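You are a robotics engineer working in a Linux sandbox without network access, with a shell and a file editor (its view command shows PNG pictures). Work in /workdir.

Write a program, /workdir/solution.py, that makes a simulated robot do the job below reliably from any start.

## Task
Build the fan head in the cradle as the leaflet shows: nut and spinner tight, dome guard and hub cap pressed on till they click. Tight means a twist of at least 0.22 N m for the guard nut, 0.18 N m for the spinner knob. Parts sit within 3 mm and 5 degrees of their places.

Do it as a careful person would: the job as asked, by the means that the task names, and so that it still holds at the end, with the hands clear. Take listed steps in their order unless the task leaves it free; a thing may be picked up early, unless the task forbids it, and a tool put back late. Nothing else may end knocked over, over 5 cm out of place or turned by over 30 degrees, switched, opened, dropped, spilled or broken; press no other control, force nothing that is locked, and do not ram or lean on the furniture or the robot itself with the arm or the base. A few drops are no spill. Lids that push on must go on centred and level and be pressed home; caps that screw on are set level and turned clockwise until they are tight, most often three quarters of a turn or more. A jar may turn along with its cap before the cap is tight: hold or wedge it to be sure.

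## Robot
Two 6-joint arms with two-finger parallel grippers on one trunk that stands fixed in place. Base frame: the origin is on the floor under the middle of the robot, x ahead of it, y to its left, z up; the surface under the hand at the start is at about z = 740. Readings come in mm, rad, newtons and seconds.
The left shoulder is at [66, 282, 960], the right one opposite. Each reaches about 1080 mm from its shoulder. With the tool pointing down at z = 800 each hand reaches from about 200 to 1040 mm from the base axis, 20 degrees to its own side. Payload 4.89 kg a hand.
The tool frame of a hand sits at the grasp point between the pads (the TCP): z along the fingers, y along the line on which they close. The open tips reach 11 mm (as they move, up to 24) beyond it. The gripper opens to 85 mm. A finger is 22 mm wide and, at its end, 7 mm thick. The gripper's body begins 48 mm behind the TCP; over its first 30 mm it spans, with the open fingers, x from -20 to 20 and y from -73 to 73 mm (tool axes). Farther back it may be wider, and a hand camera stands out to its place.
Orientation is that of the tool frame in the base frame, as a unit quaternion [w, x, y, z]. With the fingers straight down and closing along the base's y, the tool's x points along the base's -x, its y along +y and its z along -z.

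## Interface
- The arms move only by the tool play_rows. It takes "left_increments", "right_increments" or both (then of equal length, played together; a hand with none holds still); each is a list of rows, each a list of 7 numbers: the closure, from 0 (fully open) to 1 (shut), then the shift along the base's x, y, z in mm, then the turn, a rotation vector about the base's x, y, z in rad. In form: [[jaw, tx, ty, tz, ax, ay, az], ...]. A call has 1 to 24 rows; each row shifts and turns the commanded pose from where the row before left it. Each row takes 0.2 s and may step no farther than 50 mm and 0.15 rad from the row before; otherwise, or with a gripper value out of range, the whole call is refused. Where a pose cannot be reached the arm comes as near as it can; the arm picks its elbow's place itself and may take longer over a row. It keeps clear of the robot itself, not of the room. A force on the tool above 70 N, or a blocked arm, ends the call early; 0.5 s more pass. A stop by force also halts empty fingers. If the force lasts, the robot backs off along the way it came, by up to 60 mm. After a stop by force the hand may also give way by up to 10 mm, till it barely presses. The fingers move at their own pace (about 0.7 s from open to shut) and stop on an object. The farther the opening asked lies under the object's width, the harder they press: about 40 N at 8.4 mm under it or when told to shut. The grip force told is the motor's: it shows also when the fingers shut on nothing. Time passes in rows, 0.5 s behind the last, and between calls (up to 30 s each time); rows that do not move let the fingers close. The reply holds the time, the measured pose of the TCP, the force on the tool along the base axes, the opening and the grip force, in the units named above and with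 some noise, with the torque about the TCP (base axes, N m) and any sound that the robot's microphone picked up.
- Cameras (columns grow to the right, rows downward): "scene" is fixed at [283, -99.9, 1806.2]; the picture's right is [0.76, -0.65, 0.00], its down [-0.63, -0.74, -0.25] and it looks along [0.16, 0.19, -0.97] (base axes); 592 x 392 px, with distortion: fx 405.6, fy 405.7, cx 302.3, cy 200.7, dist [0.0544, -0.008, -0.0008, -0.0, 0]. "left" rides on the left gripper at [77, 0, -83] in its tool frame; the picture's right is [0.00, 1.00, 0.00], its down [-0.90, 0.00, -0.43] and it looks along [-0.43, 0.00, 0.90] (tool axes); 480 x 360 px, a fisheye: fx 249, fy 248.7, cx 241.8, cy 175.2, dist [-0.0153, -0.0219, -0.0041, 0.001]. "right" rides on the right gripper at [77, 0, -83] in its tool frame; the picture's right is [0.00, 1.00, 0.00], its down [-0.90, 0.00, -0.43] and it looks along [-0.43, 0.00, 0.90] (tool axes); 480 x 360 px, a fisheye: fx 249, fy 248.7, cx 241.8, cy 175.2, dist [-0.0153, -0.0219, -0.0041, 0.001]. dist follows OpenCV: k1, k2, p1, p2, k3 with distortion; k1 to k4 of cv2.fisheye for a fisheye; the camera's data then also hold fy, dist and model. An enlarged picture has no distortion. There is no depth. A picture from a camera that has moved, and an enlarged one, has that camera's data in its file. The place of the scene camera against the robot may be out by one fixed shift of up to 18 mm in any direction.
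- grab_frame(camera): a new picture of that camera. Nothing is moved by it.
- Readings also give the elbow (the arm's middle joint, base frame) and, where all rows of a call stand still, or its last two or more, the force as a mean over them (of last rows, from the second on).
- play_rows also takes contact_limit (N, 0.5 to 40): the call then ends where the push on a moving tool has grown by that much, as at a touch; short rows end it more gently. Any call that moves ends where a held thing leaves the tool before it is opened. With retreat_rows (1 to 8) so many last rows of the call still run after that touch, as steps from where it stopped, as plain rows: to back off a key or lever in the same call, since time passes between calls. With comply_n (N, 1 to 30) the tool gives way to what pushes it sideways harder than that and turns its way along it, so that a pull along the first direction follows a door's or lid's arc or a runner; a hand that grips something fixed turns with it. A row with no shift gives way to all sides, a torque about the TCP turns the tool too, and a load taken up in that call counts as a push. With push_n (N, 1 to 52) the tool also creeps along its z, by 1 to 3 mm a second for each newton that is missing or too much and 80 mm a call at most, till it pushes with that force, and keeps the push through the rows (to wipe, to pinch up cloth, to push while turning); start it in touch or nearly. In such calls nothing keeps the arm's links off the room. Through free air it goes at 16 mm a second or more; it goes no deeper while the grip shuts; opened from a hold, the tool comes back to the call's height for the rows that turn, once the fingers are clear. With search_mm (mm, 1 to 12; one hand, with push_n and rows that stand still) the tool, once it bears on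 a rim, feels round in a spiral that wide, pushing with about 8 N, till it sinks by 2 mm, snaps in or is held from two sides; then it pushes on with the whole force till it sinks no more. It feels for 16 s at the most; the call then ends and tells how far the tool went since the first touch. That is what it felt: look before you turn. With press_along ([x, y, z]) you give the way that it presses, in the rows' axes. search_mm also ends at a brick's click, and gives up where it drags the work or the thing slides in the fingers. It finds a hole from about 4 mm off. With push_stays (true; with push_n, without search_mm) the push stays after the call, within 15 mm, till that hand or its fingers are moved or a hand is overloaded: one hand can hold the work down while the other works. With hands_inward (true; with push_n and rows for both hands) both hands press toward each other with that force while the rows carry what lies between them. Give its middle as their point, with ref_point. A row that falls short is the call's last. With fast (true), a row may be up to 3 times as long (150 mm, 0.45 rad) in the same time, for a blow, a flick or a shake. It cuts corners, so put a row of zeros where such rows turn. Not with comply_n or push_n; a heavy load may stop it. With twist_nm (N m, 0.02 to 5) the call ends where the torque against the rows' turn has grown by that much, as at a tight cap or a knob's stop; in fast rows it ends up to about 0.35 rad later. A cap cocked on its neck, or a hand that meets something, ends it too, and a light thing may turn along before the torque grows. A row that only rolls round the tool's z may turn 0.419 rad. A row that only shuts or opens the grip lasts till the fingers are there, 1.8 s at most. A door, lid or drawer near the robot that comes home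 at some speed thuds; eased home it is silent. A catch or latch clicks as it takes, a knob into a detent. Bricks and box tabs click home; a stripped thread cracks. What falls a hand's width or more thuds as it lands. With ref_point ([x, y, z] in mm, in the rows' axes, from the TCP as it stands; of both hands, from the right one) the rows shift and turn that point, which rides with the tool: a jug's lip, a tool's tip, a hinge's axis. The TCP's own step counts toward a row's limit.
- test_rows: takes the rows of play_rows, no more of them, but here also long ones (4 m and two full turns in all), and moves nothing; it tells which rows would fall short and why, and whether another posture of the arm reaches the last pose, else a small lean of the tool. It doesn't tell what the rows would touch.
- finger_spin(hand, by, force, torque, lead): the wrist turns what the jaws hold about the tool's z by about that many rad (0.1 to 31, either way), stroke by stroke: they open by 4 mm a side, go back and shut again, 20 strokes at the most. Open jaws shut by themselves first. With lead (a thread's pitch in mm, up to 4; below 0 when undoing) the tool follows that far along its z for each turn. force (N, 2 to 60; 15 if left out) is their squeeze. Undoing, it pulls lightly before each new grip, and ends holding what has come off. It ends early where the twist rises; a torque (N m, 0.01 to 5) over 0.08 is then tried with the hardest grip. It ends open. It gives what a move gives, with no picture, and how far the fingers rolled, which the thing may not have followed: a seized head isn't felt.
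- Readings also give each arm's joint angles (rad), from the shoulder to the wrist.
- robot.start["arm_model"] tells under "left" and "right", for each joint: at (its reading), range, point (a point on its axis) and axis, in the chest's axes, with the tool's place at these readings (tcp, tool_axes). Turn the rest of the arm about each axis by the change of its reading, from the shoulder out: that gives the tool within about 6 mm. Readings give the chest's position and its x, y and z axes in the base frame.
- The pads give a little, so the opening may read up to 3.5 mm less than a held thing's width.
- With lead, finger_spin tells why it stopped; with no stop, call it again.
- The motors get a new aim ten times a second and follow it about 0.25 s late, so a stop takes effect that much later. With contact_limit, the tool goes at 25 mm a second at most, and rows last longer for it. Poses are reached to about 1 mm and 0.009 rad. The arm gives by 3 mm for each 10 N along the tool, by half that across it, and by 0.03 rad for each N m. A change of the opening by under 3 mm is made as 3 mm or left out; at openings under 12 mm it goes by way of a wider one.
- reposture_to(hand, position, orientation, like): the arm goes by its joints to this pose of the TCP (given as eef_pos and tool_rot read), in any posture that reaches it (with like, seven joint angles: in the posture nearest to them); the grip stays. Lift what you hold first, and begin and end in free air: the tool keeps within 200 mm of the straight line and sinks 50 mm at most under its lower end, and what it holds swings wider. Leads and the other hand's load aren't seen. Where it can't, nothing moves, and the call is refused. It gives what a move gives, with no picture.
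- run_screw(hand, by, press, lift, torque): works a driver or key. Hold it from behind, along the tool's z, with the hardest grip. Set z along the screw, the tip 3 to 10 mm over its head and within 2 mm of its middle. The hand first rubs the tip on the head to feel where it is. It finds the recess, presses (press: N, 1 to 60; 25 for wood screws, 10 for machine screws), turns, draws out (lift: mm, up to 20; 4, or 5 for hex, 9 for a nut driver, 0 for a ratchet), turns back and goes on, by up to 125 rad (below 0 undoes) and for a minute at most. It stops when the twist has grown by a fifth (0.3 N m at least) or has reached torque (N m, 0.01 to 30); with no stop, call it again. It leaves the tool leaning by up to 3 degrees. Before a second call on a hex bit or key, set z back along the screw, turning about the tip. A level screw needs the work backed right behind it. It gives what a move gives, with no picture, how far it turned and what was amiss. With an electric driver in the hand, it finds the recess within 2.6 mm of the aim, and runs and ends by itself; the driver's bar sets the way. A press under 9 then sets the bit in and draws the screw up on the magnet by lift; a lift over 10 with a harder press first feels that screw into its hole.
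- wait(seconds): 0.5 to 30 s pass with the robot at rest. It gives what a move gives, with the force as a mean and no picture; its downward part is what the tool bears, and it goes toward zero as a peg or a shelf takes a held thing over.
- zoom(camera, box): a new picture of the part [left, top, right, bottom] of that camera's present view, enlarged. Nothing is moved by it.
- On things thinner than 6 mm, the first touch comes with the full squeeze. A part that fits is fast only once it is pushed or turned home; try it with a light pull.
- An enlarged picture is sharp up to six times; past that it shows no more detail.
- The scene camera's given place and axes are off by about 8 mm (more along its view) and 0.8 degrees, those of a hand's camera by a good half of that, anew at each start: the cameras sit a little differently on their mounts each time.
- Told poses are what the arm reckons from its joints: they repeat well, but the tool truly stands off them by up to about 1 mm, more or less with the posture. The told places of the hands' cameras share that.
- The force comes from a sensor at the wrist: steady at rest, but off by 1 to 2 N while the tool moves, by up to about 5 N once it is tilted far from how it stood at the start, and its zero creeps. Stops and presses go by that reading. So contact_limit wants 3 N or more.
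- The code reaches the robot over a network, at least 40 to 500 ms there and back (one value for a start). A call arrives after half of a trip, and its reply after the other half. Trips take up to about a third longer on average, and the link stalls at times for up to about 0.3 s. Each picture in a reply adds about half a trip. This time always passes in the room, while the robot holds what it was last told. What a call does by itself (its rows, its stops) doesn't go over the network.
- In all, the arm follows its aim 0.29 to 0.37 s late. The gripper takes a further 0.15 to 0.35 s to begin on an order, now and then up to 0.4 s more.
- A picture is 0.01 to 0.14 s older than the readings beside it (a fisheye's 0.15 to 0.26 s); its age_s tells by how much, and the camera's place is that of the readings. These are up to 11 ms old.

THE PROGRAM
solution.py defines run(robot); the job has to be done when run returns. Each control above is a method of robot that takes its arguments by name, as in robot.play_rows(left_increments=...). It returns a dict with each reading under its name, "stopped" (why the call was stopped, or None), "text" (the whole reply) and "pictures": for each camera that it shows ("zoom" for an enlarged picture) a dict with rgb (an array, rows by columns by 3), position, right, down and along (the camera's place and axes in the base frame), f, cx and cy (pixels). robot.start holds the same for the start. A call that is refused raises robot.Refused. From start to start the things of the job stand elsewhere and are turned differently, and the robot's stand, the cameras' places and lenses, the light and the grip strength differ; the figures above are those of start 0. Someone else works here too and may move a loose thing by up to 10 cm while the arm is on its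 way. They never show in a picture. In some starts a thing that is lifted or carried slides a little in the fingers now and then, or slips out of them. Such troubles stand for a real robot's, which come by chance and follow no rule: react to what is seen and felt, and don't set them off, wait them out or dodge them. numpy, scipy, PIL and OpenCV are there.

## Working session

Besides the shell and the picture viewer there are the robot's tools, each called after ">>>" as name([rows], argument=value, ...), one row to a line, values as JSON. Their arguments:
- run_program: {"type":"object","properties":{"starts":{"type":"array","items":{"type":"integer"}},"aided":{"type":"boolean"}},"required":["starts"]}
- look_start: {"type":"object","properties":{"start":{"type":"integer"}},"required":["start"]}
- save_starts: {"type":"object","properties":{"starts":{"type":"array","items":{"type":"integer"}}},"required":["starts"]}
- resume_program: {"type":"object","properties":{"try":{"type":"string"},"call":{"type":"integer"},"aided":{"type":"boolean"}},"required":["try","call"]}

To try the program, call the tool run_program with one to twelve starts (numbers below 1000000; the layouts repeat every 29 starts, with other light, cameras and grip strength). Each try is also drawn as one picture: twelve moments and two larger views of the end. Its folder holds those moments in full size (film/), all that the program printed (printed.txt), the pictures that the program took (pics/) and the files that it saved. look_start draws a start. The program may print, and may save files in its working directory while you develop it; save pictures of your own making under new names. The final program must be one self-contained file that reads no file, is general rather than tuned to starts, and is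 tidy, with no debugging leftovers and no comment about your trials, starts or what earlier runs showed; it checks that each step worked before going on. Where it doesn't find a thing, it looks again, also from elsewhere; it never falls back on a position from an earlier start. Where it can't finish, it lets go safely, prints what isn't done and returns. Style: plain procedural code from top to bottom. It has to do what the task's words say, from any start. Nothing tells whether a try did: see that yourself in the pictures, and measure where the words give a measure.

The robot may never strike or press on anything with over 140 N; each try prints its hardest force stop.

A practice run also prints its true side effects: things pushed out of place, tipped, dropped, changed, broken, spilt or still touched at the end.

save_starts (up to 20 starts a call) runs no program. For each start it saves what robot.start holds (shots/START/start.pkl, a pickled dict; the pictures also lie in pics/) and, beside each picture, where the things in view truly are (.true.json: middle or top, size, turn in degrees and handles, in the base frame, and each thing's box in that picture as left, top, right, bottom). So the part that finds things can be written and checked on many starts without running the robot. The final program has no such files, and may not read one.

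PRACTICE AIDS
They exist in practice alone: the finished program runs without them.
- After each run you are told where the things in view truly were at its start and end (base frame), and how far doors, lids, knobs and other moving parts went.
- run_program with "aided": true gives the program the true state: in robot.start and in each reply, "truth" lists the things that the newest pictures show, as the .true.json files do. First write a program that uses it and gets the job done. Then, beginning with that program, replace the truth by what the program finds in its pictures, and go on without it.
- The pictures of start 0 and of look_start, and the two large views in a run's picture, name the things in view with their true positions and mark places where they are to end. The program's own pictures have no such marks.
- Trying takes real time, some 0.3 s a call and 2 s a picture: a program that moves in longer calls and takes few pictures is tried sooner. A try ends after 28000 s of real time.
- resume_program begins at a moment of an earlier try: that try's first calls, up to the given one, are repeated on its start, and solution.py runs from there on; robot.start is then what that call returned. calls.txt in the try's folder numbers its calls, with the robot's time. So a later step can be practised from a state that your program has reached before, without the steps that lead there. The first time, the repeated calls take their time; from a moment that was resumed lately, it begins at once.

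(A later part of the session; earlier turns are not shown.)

View /workdir/dev/m1.png

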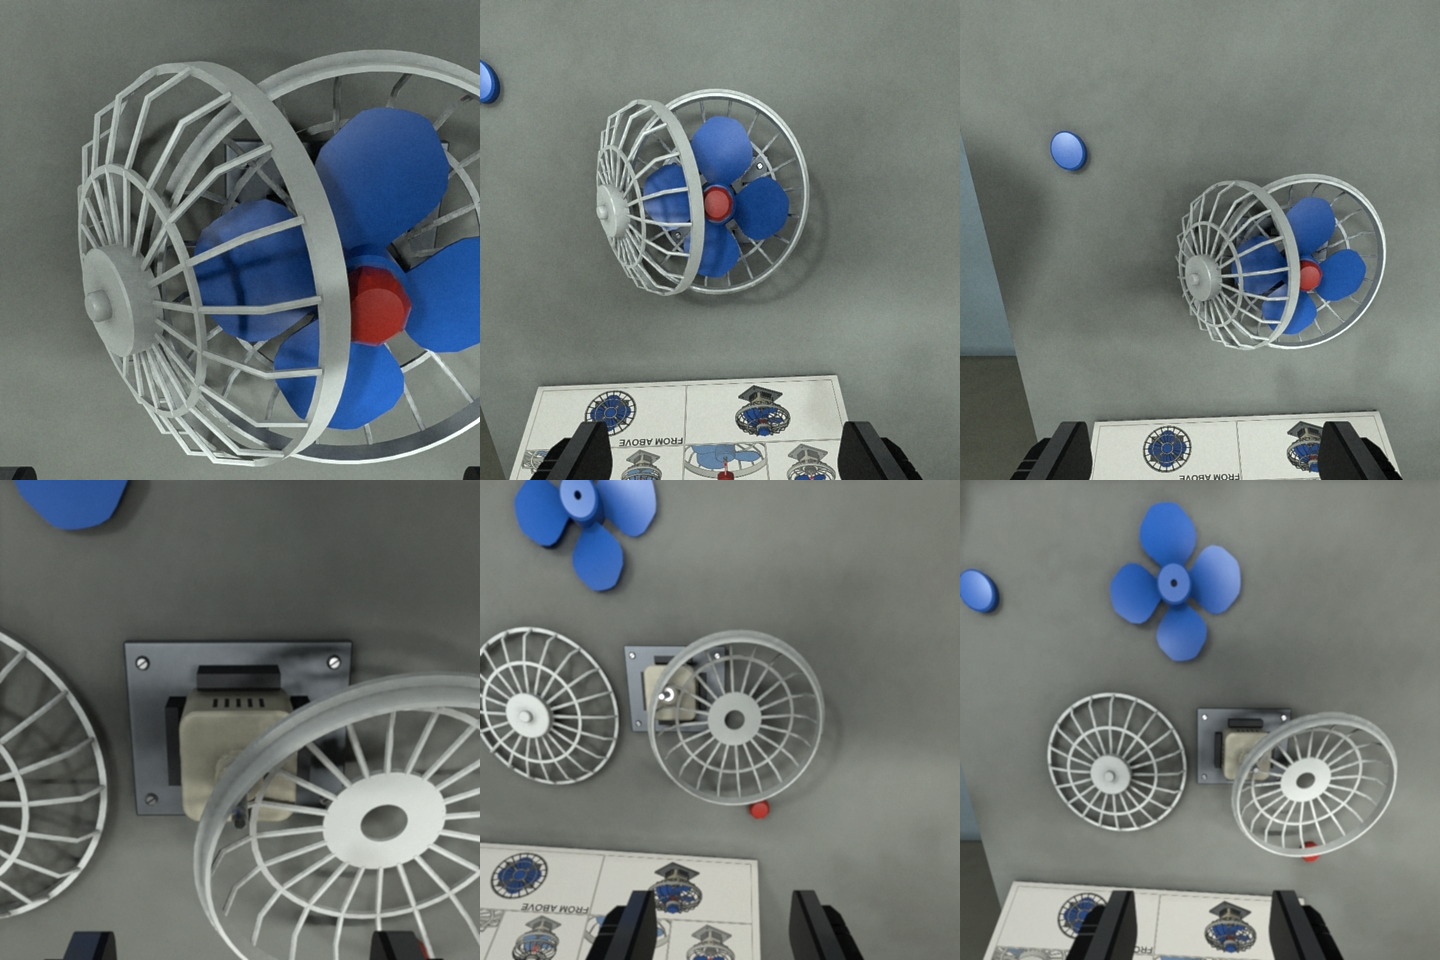

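```bash
cd /workdir && cat build.sh && wc -l src/* && cat src/a_vision.py
```

```text
#!/bin/bash
cd /workdir
if [ "$1" = final ]; then cat src/a_vision.py src/b_robot.py src/c_job.py | grep -v '#DEV$' > solution.py
else cat src/a_vision.py src/b_robot.py src/c_job.py src/z_dev.py $2 > solution.py; fi
python3 -m py_compile solution.py && wc -l solution.py
  242 src/a_vision.py
  139 src/b_robot.py
  500 src/c_job.py
   75 src/z_dev.py
  956 total
"""Builds the fan head in its cradle, in the leaflet's order.

The hand cameras find the cradle and the parts by their outlines; the cradle also serves to
calibrate each camera. Every part is measured in the hand, lowered by touch, screwed or pressed
home where it has to be, and checked in a picture. Lengths are in mm, angles in rad.
"""
import cv2
import numpy as np
from scipy.spatial.transform import Rotation

TABLE = 740.0
UP = np.array([0.0, 0.0, 1.0])


# ---------------------------------------------------------------- outlines of the parts

def rot(vector):
    return Rotation.from_rotvec(vector).as_matrix()


def about_z(angle):
    return rot([0, 0, angle])


def elements(base, out, near, far):
    """Edge elements in a part's frame (z from its foot), five vectors each: where the edge shows
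    when its wall faces the camera, where it shows when the wall faces away, the direction out of
    the part, the wall's normal and the edge's direction. near and far are (distance along out, height)."""
    base, out = np.broadcast_arrays(np.array(base, float), np.array(out, float))
    (a, low), (b, high) = near, far or near
    wall = (high - low) * out + (a - b) * UP
    return np.stack([base + a * out + low * UP, base + b * out + high * UP, out, wall, np.cross(UP, out)], axis=1)


def ring(count, near, far=None, hole=False):
    angle = (np.arange(count) + 0.5) * 2 * np.pi / count
    out = np.stack([np.cos(angle), np.sin(angle), 0 * angle], axis=1)
    if hole:
        return elements([0, 0, 0], -out, (-near[0], near[1]), far and (-far[0], far[1]))
    return elements([0, 0, 0], out, near, far)


def side(count, half, near, far=None, hole=False):
    base = np.outer(np.linspace(-half, half, count), [0, 1, 0])
    if hole:
        return elements(base, [-1, 0, 0], (-near[0], near[1]), far and (-far[0], far[1]))
    return elements(base, [1, 0, 0], near, far)


def fourfold(*pieces):
    return np.vstack([piece @ about_z(k * np.pi / 2).T for k in range(4) for piece in pieces])


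def blade():
    angle = np.radians(np.arange(-135, 136, 15))[:, None]
    radius = np.interp(abs(angle), np.radians(np.arange(0, 136, 15)), [24.6, 25.1, 25.5, 24.7, 24.8, 26.1, 26.7, 26.3, 25, 24.3])
    out = np.hstack([np.cos(angle), np.sin(angle), 0 * angle])
    return elements([41, 0, 9.7] + radius * out + (7.1 * np.sin(angle) - 1.85 * np.sin(2 * angle)) * UP, out, (0, -1), (0, 1))


def vents():
    """The five black slots in a side of the motor; they show only from the front."""
    edges = [((y + s * 1.05, z), (-s, 0)) for y in range(-10, 11, 5) for s in (-1, 1) for z in (34, 39.5, 45)]
    edges += [((y, 39.4 + s * 8.3), (0, -s)) for y in range(-10, 11, 5) for s in (-1, 1)] * 2
    return np.array([[(25, *at), (np.nan,) * 3, (0, *out), (1, 0, -0.15), (0, -out[1], out[0])] for at, out in edges])


# Per thing: the picture channel in which it stands out, whether its yaw shows, and its outline.
LOOKS = {
    'cradle': ('black', True, fourfold(side(10, 16, (33.9, 8), (33.9, 32)), side(10, 16, (25.6, 8), (25.6, 28), hole=True))),
    'motor': ('light', True, fourfold(side(12, 17, (24.85, 53)))),
    'held motor': ('light', True, fourfold(vents(), side(8, 16, (24.85, 53)), side(8, 16, (25, 1.2), (24.85, 53)))),
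    'bowl guard': ('light', False, np.vstack([ring(40, (27.05, 2.5)), ring(24, (10.2, 2.5), hole=True),
                                              ring(24, (59.5, 3.4)), ring(24, (56.3, 3.4), hole=True),
                                              ring(30, (83.6, 29), (80, 38.3)), ring(30, (76.7, 38.3), hole=True)])),
    'guard nut': ('dark', False, np.vstack([ring(60, (20.4, 0), (20, 11.5)), ring(20, (10.3, 0), (10.3, 12.2), hole=True)])),
    'impeller': ('blue', True, fourfold(blade())),
    'spinner knob': ('red', False, ring(48, (13.05, 0), (13.05, 12))),
    'dome guard': ('light', False, np.vstack([ring(40, (21.8, 50)), ring(30, (51.4, 39.3)), ring(30, (48.1, 39.3), hole=True),
                                              ring(30, (83.8, 11.1)), ring(30, (80.1, 11.1), hole=True)])),
    'hub cap': ('blue', False, ring(60, (18, 0), (18, 10.3))),
}
ON_TABLE = {'motor': 'bright', 'guard nut': 'grey'}


# ---------------------------------------------------------------- finding outlines in pictures

def prepare(shot, mount):
    """A picture with its camera's pose corrected by mount, and the channels made from it."""
    u, _, vt = np.linalg.svd(np.array([shot['right'], shot['down'], shot['along']], float).T)
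    rgb = cv2.GaussianBlur(np.asarray(shot['rgb'], np.float32), (0, 0), 0.8)
    r, g, b = (c - np.median(c) for c in np.log(rgb + 12).transpose(2, 0, 1))
    light, tint = (r + g + b) / 3, b - (r + g) / 2
    gaudy = cv2.dilate(np.uint8((light > 0.33) | (abs(tint) > 0.25) | (abs(r - g) > 0.15)), np.ones((5, 5)))
    pic = {'eye': np.array(shot['position'], float), 'axes': u @ vt, 'f': float(shot['f']),
           'centre': np.array([shot['cx'], shot['cy']], float), 'rgb': rgb,
           'light': light / 0.1, 'dark': -light / 0.1, 'black': -light / 0.3, 'bright': np.maximum(light, 0) / 0.2,
           'grey': np.where(gaudy, np.float32('nan'), (2 * tint - light) / 0.12),
           'red': (r - g) / 0.3, 'blue': (b - r) / 0.3}
    return remount(pic, mount)


def remount(pic, change):
    return dict(pic, eye=pic['eye'] + pic['axes'] @ change[:3], axes=pic['axes'] @ rot(change[3:]))


def project(pic, points):
    seen = (points - pic['eye']) @ pic['axes']
    return seen[..., :2] / seen[..., 2:] * pic['f'] + pic['centre']


def sample(image, columns, rows):
    return cv2.remap(image, np.float32(columns), np.float32(rows), cv2.INTER_LINEAR, borderValue=(np.nan,) * 3)


def finger_reach(opening):
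    """How far the finger tips stand beyond the TCP at an opening."""
    return np.sqrt(57.15 ** 2 - (opening / 2 - 5.5) ** 2) - 32.9


def in_view(pic, points):
    """Which points lie in the picture and not behind the fingers."""
    pixels = project(pic, points)
    clear = ((pixels > 3) & (pixels < np.array(pic['rgb'].shape[1::-1]) - 4)).all(axis=1)
    tcp, axes, opening = pic['tool']
    eye, points = (pic['eye'] - tcp) @ axes, (points - tcp) @ axes
    for x in (11, 0, -11):
        _, y, z = (eye + (points - eye) * ((x - eye[0]) / np.minimum(points[:, :1] - eye[0], -1e-6))).T
        back, beside = finger_reach(opening) + 1 - z, abs(y) - opening / 2
        clear &= ~((points[:, 0] < x + 2) & (back > 0) & (beside > -1) & (beside < 14 + 0.75 * back))
    return clear


def match(pic, channel, outline, places, turn, gap):
    """For each of the places, the share of the outline that the picture shows there."""
    near, far, out, wall, _ = np.float32(outline @ turn.T @ pic['axes']).transpose(1, 0, 2)
    scores = []
    for block in np.array_split(np.float32((places - pic['eye']) @ pic['axes']), len(places) // 500 + 1):
        facing = block @ wall.T + (near * wall).sum(axis=1) < 0
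        seen = [block[:, k, None] + np.where(facing, near[:, k], far[:, k]) for k in range(3)]
        sides = []
        for step in (-gap * out, gap * out):
            scale = pic['f'] / (seen[2] + step[:, 2])
            sides.append(sample(pic[channel], *((seen[k] + step[:, k]) * scale + float(pic['centre'][k]) for k in range(2))))
        scores.append(np.nan_to_num(np.tanh(sides[0] - sides[1])).mean(axis=1))
    return np.concatenate(scores)


def grid(reach, step, axes=((1, 0, 0), (0, 1, 0))):
    ticks = np.arange(-reach, reach + step / 2, step)
    return np.stack(np.meshgrid(ticks, ticks), axis=-1).reshape(-1, 2) @ np.array(axes, float)


def best_near(pic, name, place, yaw):
    """The best (score, place, yaw) of a standing thing within a few mm and degrees of a guess."""
    channel, has_yaw, outline = LOOKS[name]
    places = place + grid(4, 0.8)
    tries = [(match(pic, ON_TABLE.get(name, channel), outline, places, about_z(a), 1.6), a)
             for a in yaw + np.radians(np.arange(-8, 9, 2) if has_yaw else [0])]
    scores, yaw = max(tries, key=lambda t: t[0].max())
    return scores.max(), places[scores.argmax()], yaw


def candidates(pic, name, places, count=3):
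    """The likeliest of the places for a standing thing, as (score, place, yaw), best first."""
    channel, has_yaw, outline = LOOKS[name]
    places = places[in_view(pic, places)]
    if len(places) == 0:
        return []
    yaws = np.radians(np.arange(0, 90, 10) if has_yaw else [0])
    scores = np.array([match(pic, ON_TABLE.get(name, channel), outline, places, about_z(yaw), 2.5) for yaw in yaws])
    found = []
    for _ in range(count):
        k, i = np.unravel_index(scores.argmax(), scores.shape)
        scores[:, np.linalg.norm(places - places[i], axis=1) < 12] = -1
        found.append(best_near(pic, name, places[i], yaws[k]))
    return sorted(found, key=lambda f: -f[0])


def showing(pic, outline, place, turn):
    """The points of an outline as the camera sees it, in the thing's frame."""
    near, far, _, wall, _ = outline.transpose(1, 0, 2)
    return np.where((((pic['eye'] - place) @ turn - near) * wall).sum(axis=1, keepdims=True) > 0, near, far)


def trace(pic, name, place, turn, window):
    """The picture's edges within a window across the outline: the outline's points, the edges'
    pixels, their normals scaled to mm, and how many points were in view."""
    channel, _, outline = LOOKS[name]
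    own = showing(pic, outline, place, turn)
    visible = in_view(pic, place + own @ turn.T)
    if not visible.any():
        return own[:0], np.zeros((0, 2)), np.zeros((0, 2)), 0
    own, out, way = own[visible], outline[visible, 2], outline[visible, 4]
    points = place + own @ turn.T
    pixels = project(pic, points)
    along = project(pic, points + 0.1 * way @ turn.T) - pixels
    along /= np.linalg.norm(along, axis=1, keepdims=True)
    across = along[:, ::-1] * [1, -1]
    across *= np.sign(((project(pic, points + 0.1 * out @ turn.T) - pixels) * across).sum(axis=1, keepdims=True))
    scale = pic['f'] / np.linalg.norm(place - pic['eye'])
    half = int(max(5, 2 * window * scale))
    ticks = np.arange(-half - 2, half + 3) / 2
    lines = [(pixels + k * along)[:, None] + across[:, None] * ticks[:, None] for k in (-1.5, 0, 1.5)]
    colour, level = (sum(sample(pic[c], at[..., 0], at[..., 1]) for at in lines) / 3 for c in ('rgb', channel))
    slope = np.nan_to_num(np.linalg.norm(colour[:, 2:] - colour[:, :-2], axis=2))
    left, middle, right = slope[:, :-2], slope[:, 1:-1], slope[:, 2:]
    peak = (middle >= left) & (middle > right) & (middle > 1.5) & (level[:, 4:] < level[:, :-4])
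    merit = peak * np.sqrt(middle) * np.exp(-0.5 * (ticks[2:-2] / (0.35 * half)) ** 2)
    best = np.arange(len(own)), merit.argmax(axis=1)
    bend = np.minimum(left[best] - 2 * middle[best] + right[best], -1e-6)
    offset = ticks[2:-2][best[1]] + 0.25 * (left[best] - right[best]) / bend
    good = peak[best]
    return own[good], (pixels + across * offset[:, None])[good], across[good] / scale, len(own)


def refine(pics, name, place, turn, slack, basis=np.eye(3), windows=(2.5, 1.5, 0.8)):
    """Fits a thing's pose to the edges in the pictures. slack holds how far the guess may be off:
    shifts along and turns about the basis' axes and, if given, six errors of the camera's mount.
    Returns the place, the turn, the share of the outline that fits and the mount's errors."""
    slack = np.pad(np.array(slack, float), (0, 12 - len(slack)))

    def unpack(x):
        x = x * slack
        return place + basis @ x[:3], rot(basis @ x[3:6]) @ turn, [remount(pic, x[6:]) for pic in pics]

    def misfit(x):
        at, turned, views = unpack(x)
        return np.concatenate([((project(view, at + own @ turned.T) - pixels) * normals).sum(axis=1)
                               for view, (own, pixels, normals, _) in zip(views, traces)])

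    x = np.zeros(12)
    for window in windows:
        at, turned, views = unpack(x)
        traces = [trace(view, name, at, turned, window) for view in views]
        for _ in range(5):
            errors = misfit(x)
            slopes = np.stack([(misfit(x + 1e-3 * e) - errors) / 1e-3 for e in np.eye(12)], axis=1)
            weighted = slopes.T / (1 + (errors / (0.3 * window)) ** 2) / 0.5 ** 2
            x = x - np.linalg.solve(weighted @ slopes + np.eye(12), weighted @ errors + x)
    share = (abs(misfit(x)) < 0.6).sum() / max(20, sum(t[3] for t in traces))
    return *unpack(x)[:2], share, x[6:] * slack[6:]
```

```bash
cd /workdir && cat src/b_robot.py && cat src/z_dev.py
```

```text
# ---------------------------------------------------------------- moving and looking

DOWN = np.diag([-1.0, 1.0, -1.0])
CAMERA = np.array([77.0, 0.0, -83.0])
CAMERA_AXES = np.array([[0, 1, 0], [-0.903, 0, -0.429], [-0.429, 0, 0.903]]).T
PARK = {'left': (400, 480, 1090), 'right': (400, -480, 1090)}

# The state of the run. A pose is (x, y, z, lean about x, lean about y, yaw) of a tool pointing down.
robot = None
reading, sounds = {}, []
aim, jaw, mount, axis, places = {}, {}, {}, {}, {}


def orientation(pose):
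    return rot([pose[3], pose[4], 0]) @ about_z(pose[5]) @ DOWN


def pose_of(position, axes, near_yaw):
    lean = np.cross(axes[:, 2], UP)
    lean *= 1 / np.sinc(np.arccos(np.clip(-axes[2, 2], -1, 1)) / np.pi)
    level = rot(-lean) @ axes @ DOWN
    yaw = np.arctan2(level[1, 0], level[0, 0])
    return np.array([*position, *lean[:2], near_yaw + (yaw - near_yaw + np.pi) % (2 * np.pi) - np.pi])


def upright(x, y, z, yaw=0.0):
    return np.array([x, y, z, 0, 0, yaw], float)


def measured(hand):
    w, x, y, z = reading[hand + '_tool_rot']
    joints = reading[hand + '_joint angles']
    wound = (joints[-1] - joints[0]) * (1 if hand == 'left' else -1)
    return pose_of(reading[hand + '_eef_pos'], Rotation.from_quat([x, y, z, w]).as_matrix(), wound)


def width(hand):
    return reading[hand + '_grip_width']


def call(control, **arguments):
    reading.clear()
    reading.update(getattr(robot, control)(**arguments))
    sounds.append(reading.get('heard') or '')
    log(control, arguments)  #DEV


def closure(opening):
    return float(np.clip(1 - opening / 85, 0, 1))


def rows_along(hand, poses):
    return [[jaw[hand], *map(float, b[:3] - a[:3]),
             *map(float, Rotation.from_matrix(orientation(b) @ orientation(a).T).as_rotvec())]
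            for a, b in zip(poses, poses[1:])]


def move(hand, pose, step=40.0, **options):
    """Takes the tool to a pose in a straight line; tells whether it got there."""
    start = aim[hand]
    change = pose - start
    count = int(max(np.linalg.norm(change[:3]) / step, np.linalg.norm(change[3:]) / 0.13)) + 1
    rows = rows_along(hand, list(np.linspace(start, pose, count + 1)) + [pose] * (0 if options else 2))
    for first in range(0, len(rows), 24):
        call('play_rows', **{hand + '_increments': rows[first:first + 24]}, **options)
        if reading['stopped'] or 'out of reach' in reading['text']:
            break
    error = measured(hand) - pose
    arrived = not reading['stopped'] and np.linalg.norm(error[:3]) < 3 and np.linalg.norm(error[3:]) < 0.03
    aim[hand] = pose + (0.3 if arrived else 1) * error
    return arrived


def rise(hand, z):
    """Goes straight up, also past the stop that comes when the fingers leave a thing."""
    pose = np.array([*aim[hand][:2], z, *aim[hand][3:]])
    for _ in range(2):
        if aim[hand][2] < z - 3:
            move(hand, pose)


def lower(hand, pose, step=2.5):
    """Goes down slowly; stops at a light touch and then tells False."""
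    return move(hand, pose, step, contact_limit=4)


def grip(hand, opening):
    jaw[hand] = closure(opening)
    call('play_rows', **{hand + '_increments': [[jaw[hand], 0, 0, 0, 0, 0, 0]]})


def push(hand, force, **options):
    call('play_rows', **{hand + '_increments': [[jaw[hand], 0, 0, 0, 0, 0, 0]] * 8}, push_n=force, **options)
    aim[hand] = measured(hand)


def reachable(hand, *poses):
    reply = robot.test_rows(**{hand + '_increments': rows_along(hand, [aim[hand], *poses])})
    'short' in reply['text'] and note('test', reply['text'][:200])  #DEV
    return 'in reach' in reply['text'] and 'short' not in reply['text']


def park(hand):
    if np.linalg.norm(aim[hand][:3] - PARK[hand]) > 10:
        rise(hand, PARK[hand][2])
        if not (move(hand, upright(*PARK[hand])) or move(hand, upright(*PARK[hand]))):
            raise RuntimeError(f'the {hand} arm could not be taken out of the way')


def travel(hand, pose):
    """Takes the empty hand to a pose, over everything on the table, with the other arm out of the way."""
    for other in PARK:
        if other != hand:
            park(other)
    height = max(pose[2], TABLE + 200)
    rise(hand, height)
    move(hand, np.array([*pose[:2], max(height, min(aim[hand][2], height + 100)), *pose[3:]]))
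    return move(hand, pose)


def look(hand, point=None, radius=0):
    """An enlarged picture of what lies within a radius of a point, or of all in front of the fingers."""
    lens = robot.start['pictures'][hand]
    rows, columns = lens['rgb'].shape[:2]
    pose = measured(hand)
    centre, half = np.array([lens['cx'], 120.0]), 120.0
    if point is not None:
        ray = ((point - pose[:3]) @ orientation(pose) - CAMERA) @ CAMERA_AXES
        across = np.hypot(*ray[:2]) + 1e-9
        centre = [lens['cx'], lens['cy']] + ray[:2] / across * np.arctan2(across, ray[2]) * lens['f']
        half = np.clip(np.arctan(radius / np.linalg.norm(ray)) * lens['f'], 45, 130)
    centre = np.clip(centre, half, [columns - half, rows - half])
    box = [int(v) for v in (*(centre - half), *(centre + half))]
    shot = robot.zoom(camera=hand, box=box)['pictures']['zoom']
    pic = dict(prepare(shot, mount[hand]), tool=(pose[:3], orientation(pose), width(hand)))
    keep(hand, shot, pic)  #DEV
    return pic


# ---- development only
import pickle, time
np.set_printoptions(precision=2, suppress=True, linewidth=200)
_log = open('log.txt', 'w', buffering=1)
_n = [0]
_names = {'motor': 'fan motor', 'impeller': 'fan impeller'}
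_truth = {}


def note(*words):
    print(f"[{reading.get('t', 0):6.1f}]", *[round(float(w), 2) if isinstance(w, (float, np.floating)) else w for w in words], file=_log)
    if words[0] in ('sight', 'in hand', 'inspect') and _truth:
        t = _truth.get(_names.get(words[1], words[1]))
        print('            TRUE', t and (t['centre'][:2], t['foot_top_z'], 'tilt', t['tilt'], 'yaw', t['yaw']), file=_log)


def log(control, arguments):
    known = ('t:', 'left_', 'right_', 'chest', 'left joints', 'right joints', 'fingers rolled', 'strokes', 'stopped: the twist')
    extra = [l[:200] for l in reading['text'].split('\n') if l and not l.startswith(known) and 'changed by as much' not in l]
    if extra:
        note('   !', control, extra)
    now = {t['name']: t for t in reading.get('truth') or []}
    for k, t in now.items():
        if 'tilt' not in t or 'centre' not in t:
            continue
        state = np.array([*t['centre'], t['tilt']], float)
        held = _held[1] and k == _names.get(_held[1], _held[1])
        if held:
            tool = measured(_held[0])
            rel = np.array([*((state[:3] - tool[:3]) @ orientation(tool)), state[3], (t['yaw'] - np.degrees(tool[5]) + 180) % 360 - 180])
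            if _held[2] is None or abs(rel - _held[2]).max() > 2.1:
                note('   HELD', k, rel, 'tool', tool, 'w', width(_held[0]))
                _held[2] = rel
        elif k in _last and abs(state - _last[k]).max() > 2.1:
            note('   MOVED', k, _last[k], '->', state, t['foot_top_z'])
        _last[k] = state


_held = [None, None, None]
_last = {}


def watch(hand, name):
    _held[:] = [hand, name, None]


def keep(hand, shot, pic):
    import sys
    f = sys._getframe(2)
    _n[0] += 1
    name = f.f_locals.get('name', '')
    pickle.dump(dict(shot, hand=hand, tool=pic['tool'], mount=mount[hand], name=name, t=reading['t'], truth=dict(_truth),
                     axis=axis.get(hand), state={k: f.f_locals[k] for k in ('offset', 'turn', 'place', 'before', 'height') if k in f.f_locals}),
                open(f"p{_n[0]:03d}_{f.f_code.co_name}_{name.split(' ')[0]}.pkl", 'wb'))


_run = run


def run(the_robot):
    zoom = the_robot.zoom

    class Proxy:
        def __getattr__(self, k):
            return getattr(the_robot, k)

        def zoom(self, **k):
            r = zoom(**k)
            _truth.clear()
            _truth.update({t['name']: t for t in r.get('truth') or []})
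            return r
    _run(Proxy())
    note('END', done, time.process_time())
```

```bash
cd /workdir && sed -n 1,330p src/c_job.py
```

```text
# ---------------------------------------------------------------- finding the cradle and the parts

# Per part, in the leaflet's order: its radius and height; the width at which the fingers hold it,
# their opening before, and the height of their tips on it; the height of its foot over the table
# where it first rests in the fan head, and when it is home; the least score of a match from afar,
# and the least share of its outline that has to fit from close by.
PARTS = {name: dict(zip(('radius', 'height', 'width', 'opening', 'tips', 'rests', 'home', 'score', 'share'), values)) for name, values in {
    'motor': (33, 114, 19.6, 44, 58, 8, 8, 0.75, 0.72),
    'bowl guard': (84, 39, 3.6, 28, 31, 63, 63, 0.55, 0.42),
    'guard nut': (21, 13, 39.6, 56, 2, 74, 66, 0.62, 0.6),
    'impeller': (66, 28, 33.0, 46, 19, 82, 82, 0.52, 0.6),
    'spinner knob': (14, 16, 25.7, 42, 2, 116, 110, 0.75, 0.6),
    'dome guard': (85, 58, 43.0, 58, 42, 94, 93, 0.5, 0.48),
    'hub cap': (18, 12, 35.5, 52, 2, 145, 144, 0.78, 0.55),
}.items()}
THREADS = {'guard nut': (1.3, 0.42), 'spinner knob': (1.0, 0.34)}  # pitch, and the twist to tighten to
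SNAPS = {'dome guard': 51, 'hub cap': 12}  # the height of the face that is pressed
BOWL_RIM = 78.6
done, stood = [], []


def on_table(xy):
    return np.array([xy[0], xy[1], TABLE])


def apart(a, b):
    return np.linalg.norm((np.asarray(a) - b)[..., :2], axis=-1)


def yaw_of(turn):
    return np.arctan2(turn[1, 0], turn[0, 0])


def find_cradle():
    for hand, x, y in (('right', 480, 0), ('left', 480, 230), ('right', 620, -50), ('left', 620, 230), ('right', 420, -230)):
        travel(hand, upright(x, y, TABLE + 360))
        for score, place, _ in candidates(look(hand), 'cradle', on_table((x, y)) + grid(330, 3), 1):
            if score > 0.68:
                return place
    raise RuntimeError('the cradle was not found')


def calibrate(hand, place):
    """Works out the camera's mount and the cradle's pose for this hand from several views of the cradle."""
    pics = []
    for dx, dy, height, heading in ((0, 0, 150, 1.5), (0, 0, 150, -1.5), (0, 50, 240, -0.7), (-70, -40, 200, 0), (50, 0, 145, 0), (0, 0, 145, 0),
                                    (0, 0, 170, -1.2), (0, 0, 170, 1.2), (20, 30, 190, 0.5)):
        pose = upright(*(place + [dx, dy, height]), heading)
        move(hand, pose) if pics else travel(hand, pose)
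        pic = look(hand, place + 20 * UP, 70)
        pics.append(dict(pic, fit=fit_cradle(pic, place)))
        good = [pic for pic in pics if pic['fit'][2] > 0.75]
        if len(pics) >= 6 and len(good) >= 5:
            centre, turn, share, errors = refine_mount(good)
            note('calibrated', hand, centre, np.degrees(yaw_of(turn)), share, errors * [1, 1, 1, 1e3, 1e3, 1e3])  #DEV
            if share > 0.75:
                axis[hand], mount[hand], places['cradle'] = centre, errors, (centre, turn)
                return
    raise RuntimeError('the cradle could not be measured')


def fit_cradle(pic, place):
    """Where a picture from an uncalibrated camera shows the cradle."""
    guesses = [found for height in (-10, -5, 0, 5, 10) for found in candidates(pic, 'cradle', place + height * UP + grid(24, 2), 1)]
    return max((refine([pic], 'cradle', at, about_z(yaw), [2, 2, 4, 0, 0, 0.05]) for _, at, yaw in guesses), key=lambda fit: fit[2])


def refine_mount(pics):
    """Fits the mount first to where each picture shows the cradle, then to the cradle's edges."""
    rows = [np.hstack([np.eye(3, 2), -pic['axes'], -np.cross(pic['axes'].T, pic['fit'][0] - pic['eye']).T]) for pic in pics]
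    misses = [pic['fit'][0] - TABLE * UP for pic in pics]
    prior = np.diag([0, 0, 0.1, 0.1, 0.1, 100, 100, 100])
    x = np.linalg.lstsq(np.vstack([*rows, prior]), np.concatenate([*misses, np.zeros(8)]), rcond=None)[0]
    place, turn, share, rest = refine([remount(pic, x[2:]) for pic in pics], 'cradle', on_table(x[:2]), pics[-1]['fit'][1],
                                      [5, 5, 0, 0, 0, 0.05, 3, 3, 3, 0.005, 0.005, 0.005])
    return place, turn, share, x[2:] + rest


def taken(name):
    """The discs of table that the cradle and the other loose parts cover, as (place, radius)."""
    return [(places[other][0], PARTS[other]['radius'] if other in PARTS else 41) for other in places if other != name]


def open_places(name, around, reach):
    points = on_table(around) + grid(reach, 3)
    for place, radius in taken(name):
        points = points[apart(points, place) > 0.8 * radius + 0.3 * PARTS[name]['radius']]
    return points


def survey_views(hand, offsets, yaw=0.0):
    pics = []
    for offset in offsets:
        x, y = places['cradle'][0][:2] + offset
        pose = upright(max(x, 330), y, TABLE + 360, yaw)
        move(hand, pose) if pics else travel(hand, pose)
        pics.append(look(hand))
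    return pics


def identify(pics, names):
    """Notes the places of those parts that show well in all the pictures that have them in view."""
    for name in sorted(names, key=lambda n: -PARTS[n]['radius']):
        places.pop(name, None)
        rated = []
        for pic in pics:
            for _, place, yaw in candidates(pic, name, open_places(name, pic['tool'][0], 330)):
                outline = place + LOOKS[name][2][:, 1] @ about_z(yaw).T
                scores = [best_near(view, name, place, yaw)[0] for view in pics if in_view(view, outline).mean() > 0.9]
                if scores:
                    rated.append(((max(scores) + np.mean(scores)) / 2, place, yaw))
        rated.sort(key=lambda r: -r[0])
        if rated and rated[0][0] > PARTS[name]['score']:
            places[name] = rated[0][1], about_z(rated[0][2])
        note('identify', name, rated[0], [round(r[0], 2) for r in rated if apart(r[1], rated[0][1]) > 15][:1])  #DEV


def survey(names):
    """Looks over the table for parts, and again from other stations for those still missing."""
    for right, left, yaw in ((((100, -170), (-120, -170), (-120, 90)), ((100, 90), (100, 350), (-120, 350)), 0.0),
                             (((0, -300), (-180, -300), (-180, -30), (40, -30)), ((150, 220), (0, 480), (-150, 480), (-150, 220)), 0.6)):
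        identify(survey_views('right', right, -yaw) + survey_views('left', left, yaw), names)
        names = [name for name in names if name not in places]
        if not names:
            return
    raise RuntimeError('not found: ' + ', '.join(names))


def sight(hand, name):
    """Measures a loose part at its noted place; gives how far it lies from there, or None if it doesn't show."""
    part, (before, turn) = PARTS[name], places[name]
    pic = look(hand, before + turn[:, 2] * min(part['height'], 50) / 2, part['radius'] + 24)
    guesses, slack = [places[name]], [2, 2, 2, 0.03, 0.03]
    if before[2] == TABLE:
        guesses += [(place, about_z(yaw)) for _, place, yaw in candidates(pic, name, before + grid(12, 3), 2)]
        slack = [2, 2, 0, 0, 0]
    fits = [refine([pic], name, place, turn, slack + [0.05 * LOOKS[name][1]], turn) for place, turn in guesses]
    place, turn, share, _ = max(fits, key=lambda fit: fit[2])
    note('sight', name, place, round(np.degrees(yaw_of(turn)), 1), [round(float(f[2]), 2) for f in fits])  #DEV
    if share < part['share']:
        return None
    places[name] = place, turn
    return np.linalg.norm(place - before)


def find_again(hand, name):
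    """Looks for a part round where it last was, and then over the whole table."""
    around = places[name][0] - places['cradle'][0]
    identify(survey_views(hand, [around[:2] + offset for offset in ((60, 50), (0, -50))]), [name])
    if name not in places:
        survey([name])


# ---------------------------------------------------------------- picking up and putting down

def obstacles(name, built):
    """Upright cylinders (place, radius, bottom, top) that stand for all but the named part."""
    centre, turn = places['cradle']
    things = [(centre, 39, 0, 32)] + [(centre + turn @ [x, y, 0], 20, 0, 8) for x in (-30, 0, 30) for y in (-30, 0, 30)]
    things += [(centre, *size) for part, *size in (('motor', 33, 0, 63), ('motor', 10, 0, 122), ('bowl guard', 72, 63, 102), ('bowl guard', 85, 78, 102),
                                                   ('dome guard', 70, 90, 125), ('dome guard', 50, 90, 151)) if part in built]
    return things + [(places[other][0], PARTS[other]['radius'], 0, PARTS[other]['height']) for other in PARTS if other in places and other != name]


def clearance(pose, opening, things):
    """The least room that the open hand has at a pose, to the things and behind its fingers to the table."""
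    tip, gap = finger_reach(opening), opening / 2
    shape = [(x, s * y, z) for s in (-1, 1) for half, y, z in ((11, gap, tip), (11, gap + 8, tip), (11, gap + 14, tip - 12), (14, gap + 26, tip - 28),
                                                               (20, gap + 36, -35), (20, 73, -48), (20, 36, -48), (20, 0, -48), (40, 25, -80), (45, 25, -130))
             for x in (-half, 0, half)] + [(x, y, z) for x in (55, 80, 105) for y in (-22, 0, 22) for z in (-62, -100)]
    points = pose[:3] + np.array(shape) @ orientation(pose).T
    height = points[:, 2] - TABLE
    rooms = [np.max([apart(points, place) - radius, bottom - height, height - top], axis=0).min() for place, radius, bottom, top in things]
    return min(*rooms, height[np.array(shape)[:, 2] < 0].min() - 5, 12 * height.min())


def backed(pose, distance):
    """A pose drawn back along the fingers."""
    return np.array([*(pose[:3] - distance * orientation(pose)[:, 2]), *pose[3:]])


def grasps(name, place, turn, built, leans=(0,)):
    """The poses in which a hand could take a part, as (room, pose), the handiest first."""
    part, things = PARTS[name], obstacles(name, built)
    options = []
    for lean in leans:
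        for heading in np.radians(np.arange(-170, 181, 10)):
            for offset in (BOWL_RIM, -BOWL_RIM) if name == 'bowl guard' else (0,):
                level = turn @ about_z(heading - yaw_of(turn))
                axes = level @ rot([0, lean, 0]) @ DOWN
                tips = place + level @ [0, offset, part['tips'] + 5 * abs(np.sin(lean))]
                pose = pose_of(tips - axes @ [-6 * np.sign(lean), 0, finger_reach(part['width'])], axes, 0.0)
                room = min(clearance(backed(pose, back), part['opening'], things) for back in ((0, 30, 60) if lean else (0,)))
                options.append((min(room, 12) - 2 * abs(pose[5]) - 0.01 * apart(pose[:3], axis['left']) - 12 * np.hypot(*pose[3:5]), room, pose))
    return [option[1:] for option in sorted(options, key=lambda option: -option[0])]


def choose_grasp(hand, name, place, turn, avoided=()):
    """The handiest grasp that has room and is in reach; the hand leans only where it has to."""
    for leans in ((0,), (-0.3, 0.3), (-0.6, 0.6), (-0.95, 0.95)):
        for room, pose in grasps(name, place, turn, done, leans):
            if room > 2 and all(np.linalg.norm(pose[3:] - other[3:]) > 0.5 for other in avoided):
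                if reachable(hand, np.array([*backed(pose, 80)[:2], TABLE + 220, *pose[3:]]), backed(pose, 80), pose):
                    return pose
    raise RuntimeError(f'there is no room for the hand at the {name}')


def holding(hand, name):
    return abs(width(hand) - PARTS[name]['width']) < 3.5 and width(hand) > 1.2


def pick(name):
    """Takes a loose part; gives the hand, and the part's place and turn in the tool's frame."""
    part, avoided = PARTS[name], []
    lift = part['height'] - part['tips'] + 14
    for _ in range(8):
        place = places[name][0]
        hand = 'left' if place[1] > 0 else 'right'
        jaw[hand] = closure(part['opening'] + 20)
        travel(hand, upright(max(place[0] - 15, 330), place[1], TABLE + 250))
        if sight(hand, name) is None:
            find_again(hand, name)
            continue
        pose = choose_grasp(hand, name, *places[name], avoided)
        note('grasp', name, pose)  #DEV
        place = places[name][0]
        jaw[hand] = closure(part['opening'])
        travel(hand, backed(pose, max(80, lift + 30)))
        move(hand, backed(pose, lift + 30))
        moved = sight(hand, name) if lower(hand, backed(pose, lift)) else None
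        if moved is not None and moved < 3:
            pose[:3] += places[name][0] - place
            move(hand, backed(pose, lift))
            if lower(hand, pose) or np.linalg.norm(measured(hand)[:3] - pose[:3]) < 2.5:
                grip(hand, 0)
                if holding(hand, name):
                    tool = measured(hand)
                    place, turn = places.pop(name)
                    watch(hand, name)  #DEV
                    return hand, (place - tool[:3]) @ orientation(tool), orientation(tool).T @ turn
                grip(hand, part['opening'])
            avoided.append(pose)
        move(hand, backed(pose, max(80, lift + 30)))
    raise RuntimeError(f'the {name} could not be picked up')


def in_hand(hand, name, offset, turn):
    """Measures anew where a held part sits in the tool's frame."""
    part, tool = PARTS[name], measured(hand)
    axes = orientation(tool)
    place, turned = tool[:3] + axes @ offset, axes @ turn
    pic = look(hand, place + min(part['height'], 50) / 2 * UP, part['radius'] * 1.1 + 18)
    place, turned = fit_held(pic, 'held motor' if name == 'motor' else name, place, turned)
    note('in hand', name, 'was', offset, 'now', (place - tool[:3]) @ axes,  #DEV
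         'tilt', np.degrees(turned[:2, 2]), 'yaw', np.degrees(yaw_of(turned)), 'at', place)  #DEV
    return (place - tool[:3]) @ axes, axes.T @ turned


def fit_held(pic, name, place, turn):
    """The pose of a held part: about where it was, unless it clearly slid between the pads."""
    (channel, has_yaw, outline), axes = LOOKS[name], pic['tool'][1]
    outline = outline[in_view(pic, place + showing(pic, outline, place, turn) @ turn.T)]
    shifts = np.vstack([grid(8, 0.5, axes.T[[0, 2]]) + y * axes[:, 1] for y in (-1, 0, 1)])
    scores = match(pic, channel, outline, place + shifts, turn, 0.8) - 0.01 * np.linalg.norm(shifts, axis=1)
    kept = refine([pic], name, place, turn, [0.7, 1, 0.7, 0.015, 0.015, 0.03 * has_yaw], axes)
    slid = refine([pic], name, place + shifts[scores.argmax()], turn, [6, 1, 8, 0.02, 0.05, 0.03 * has_yaw], axes)
    note('   shares', kept[2], slid[2], (kept[0] - place) @ axes, (slid[0] - place) @ axes)  #DEV
    if slid[2] > max(kept[2] + 0.12, 0.45):
        return slid[:2]
    return kept[:2] if kept[2] > 0.3 else (place, turn)


def pose_for(name, offset, turn, place, yaw):
    """The tool's pose, at about that yaw, that stands a held part upright at a place."""
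    part_yaw = yaw_of(about_z(yaw) @ DOWN @ turn)
    if name == 'motor':
        part_yaw += (yaw_of(places['cradle'][1]) - part_yaw + np.pi / 4) % (np.pi / 2) - np.pi / 4
    axes = about_z(part_yaw) @ turn.T
    return pose_of(place - axes @ offset, axes, yaw)


def held_at(hand, offset):
    tool = measured(hand)
    return tool[:3] + orientation(tool) @ offset


def still_held(hand, name, offset):
    """Tells whether a part is still in the fingers; if not, notes the place under the hand as where to look for it."""
    if not holding(hand, name):
        note('SLIPPED', name, held_at(hand, offset))  #DEV
        watch(None, None)  #DEV
        places[name] = on_table(held_at(hand, offset)), np.eye(3)
    return holding(hand, name)


def carry(hand, name, offset, turn, place, yaw):
    """Carries a held part to a place in the air, clear of all on the way; tells whether it is still held."""
    radius, centre, things = PARTS[name]['radius'], places['cradle'][0], obstacles(name, done)
    tool, start = aim[hand], held_at(hand, offset)
    room = max(r for at, r, _, _ in things if apart(at, centre) < 1) + radius + 10
    aside = np.zeros(2)
    if done and start[2] < TABLE + 5 and apart(start, centre) < room:
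        aside = (start - centre)[:2] * (room / apart(start, centre) - 1)
    way = np.linspace(start[:2] + aside, place[:2], 30)
    tops = [top for at, r, _, top in things if apart(way, at[:2]).min() < r + radius + (100 if top > 60 else 20)]
    height = max(place[2], start[2], TABLE + max(tops, default=0) + 15)
    sag = radius * np.hypot(*(orientation(tool) @ turn)[:2, 2])
    poses = [backed(tool, 14), backed(tool, 14) + [*aside, 0, 0, 0, 0]] if aside.any() else []
    poses += [np.array([*(poses or [tool])[-1][:2], tool[2] + height + sag - start[2], *tool[3:]]),
              pose_for(name, offset, turn, np.array([*place[:2], height]), yaw)]
    if height > place[2] + 1:
        poses.append(pose_for(name, offset, turn, place, yaw))
    for pose in poses:
        arrived = move(hand, pose)
        if not still_held(hand, name, offset):
            return False
        if not (arrived or move(hand, pose, step=10)):
            raise RuntimeError(f'the {name} could not be carried')
    return True


def roomy(name, place):
    """Whether an upright hand could still take a part from a place when its turn comes."""
    built = list(PARTS)[:list(PARTS).index(name)]
    return any(room >= 12 and abs(pose[5]) < 1.8 for room, pose in grasps(name, place, np.eye(3), built))


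def free_spot(name, near):
```

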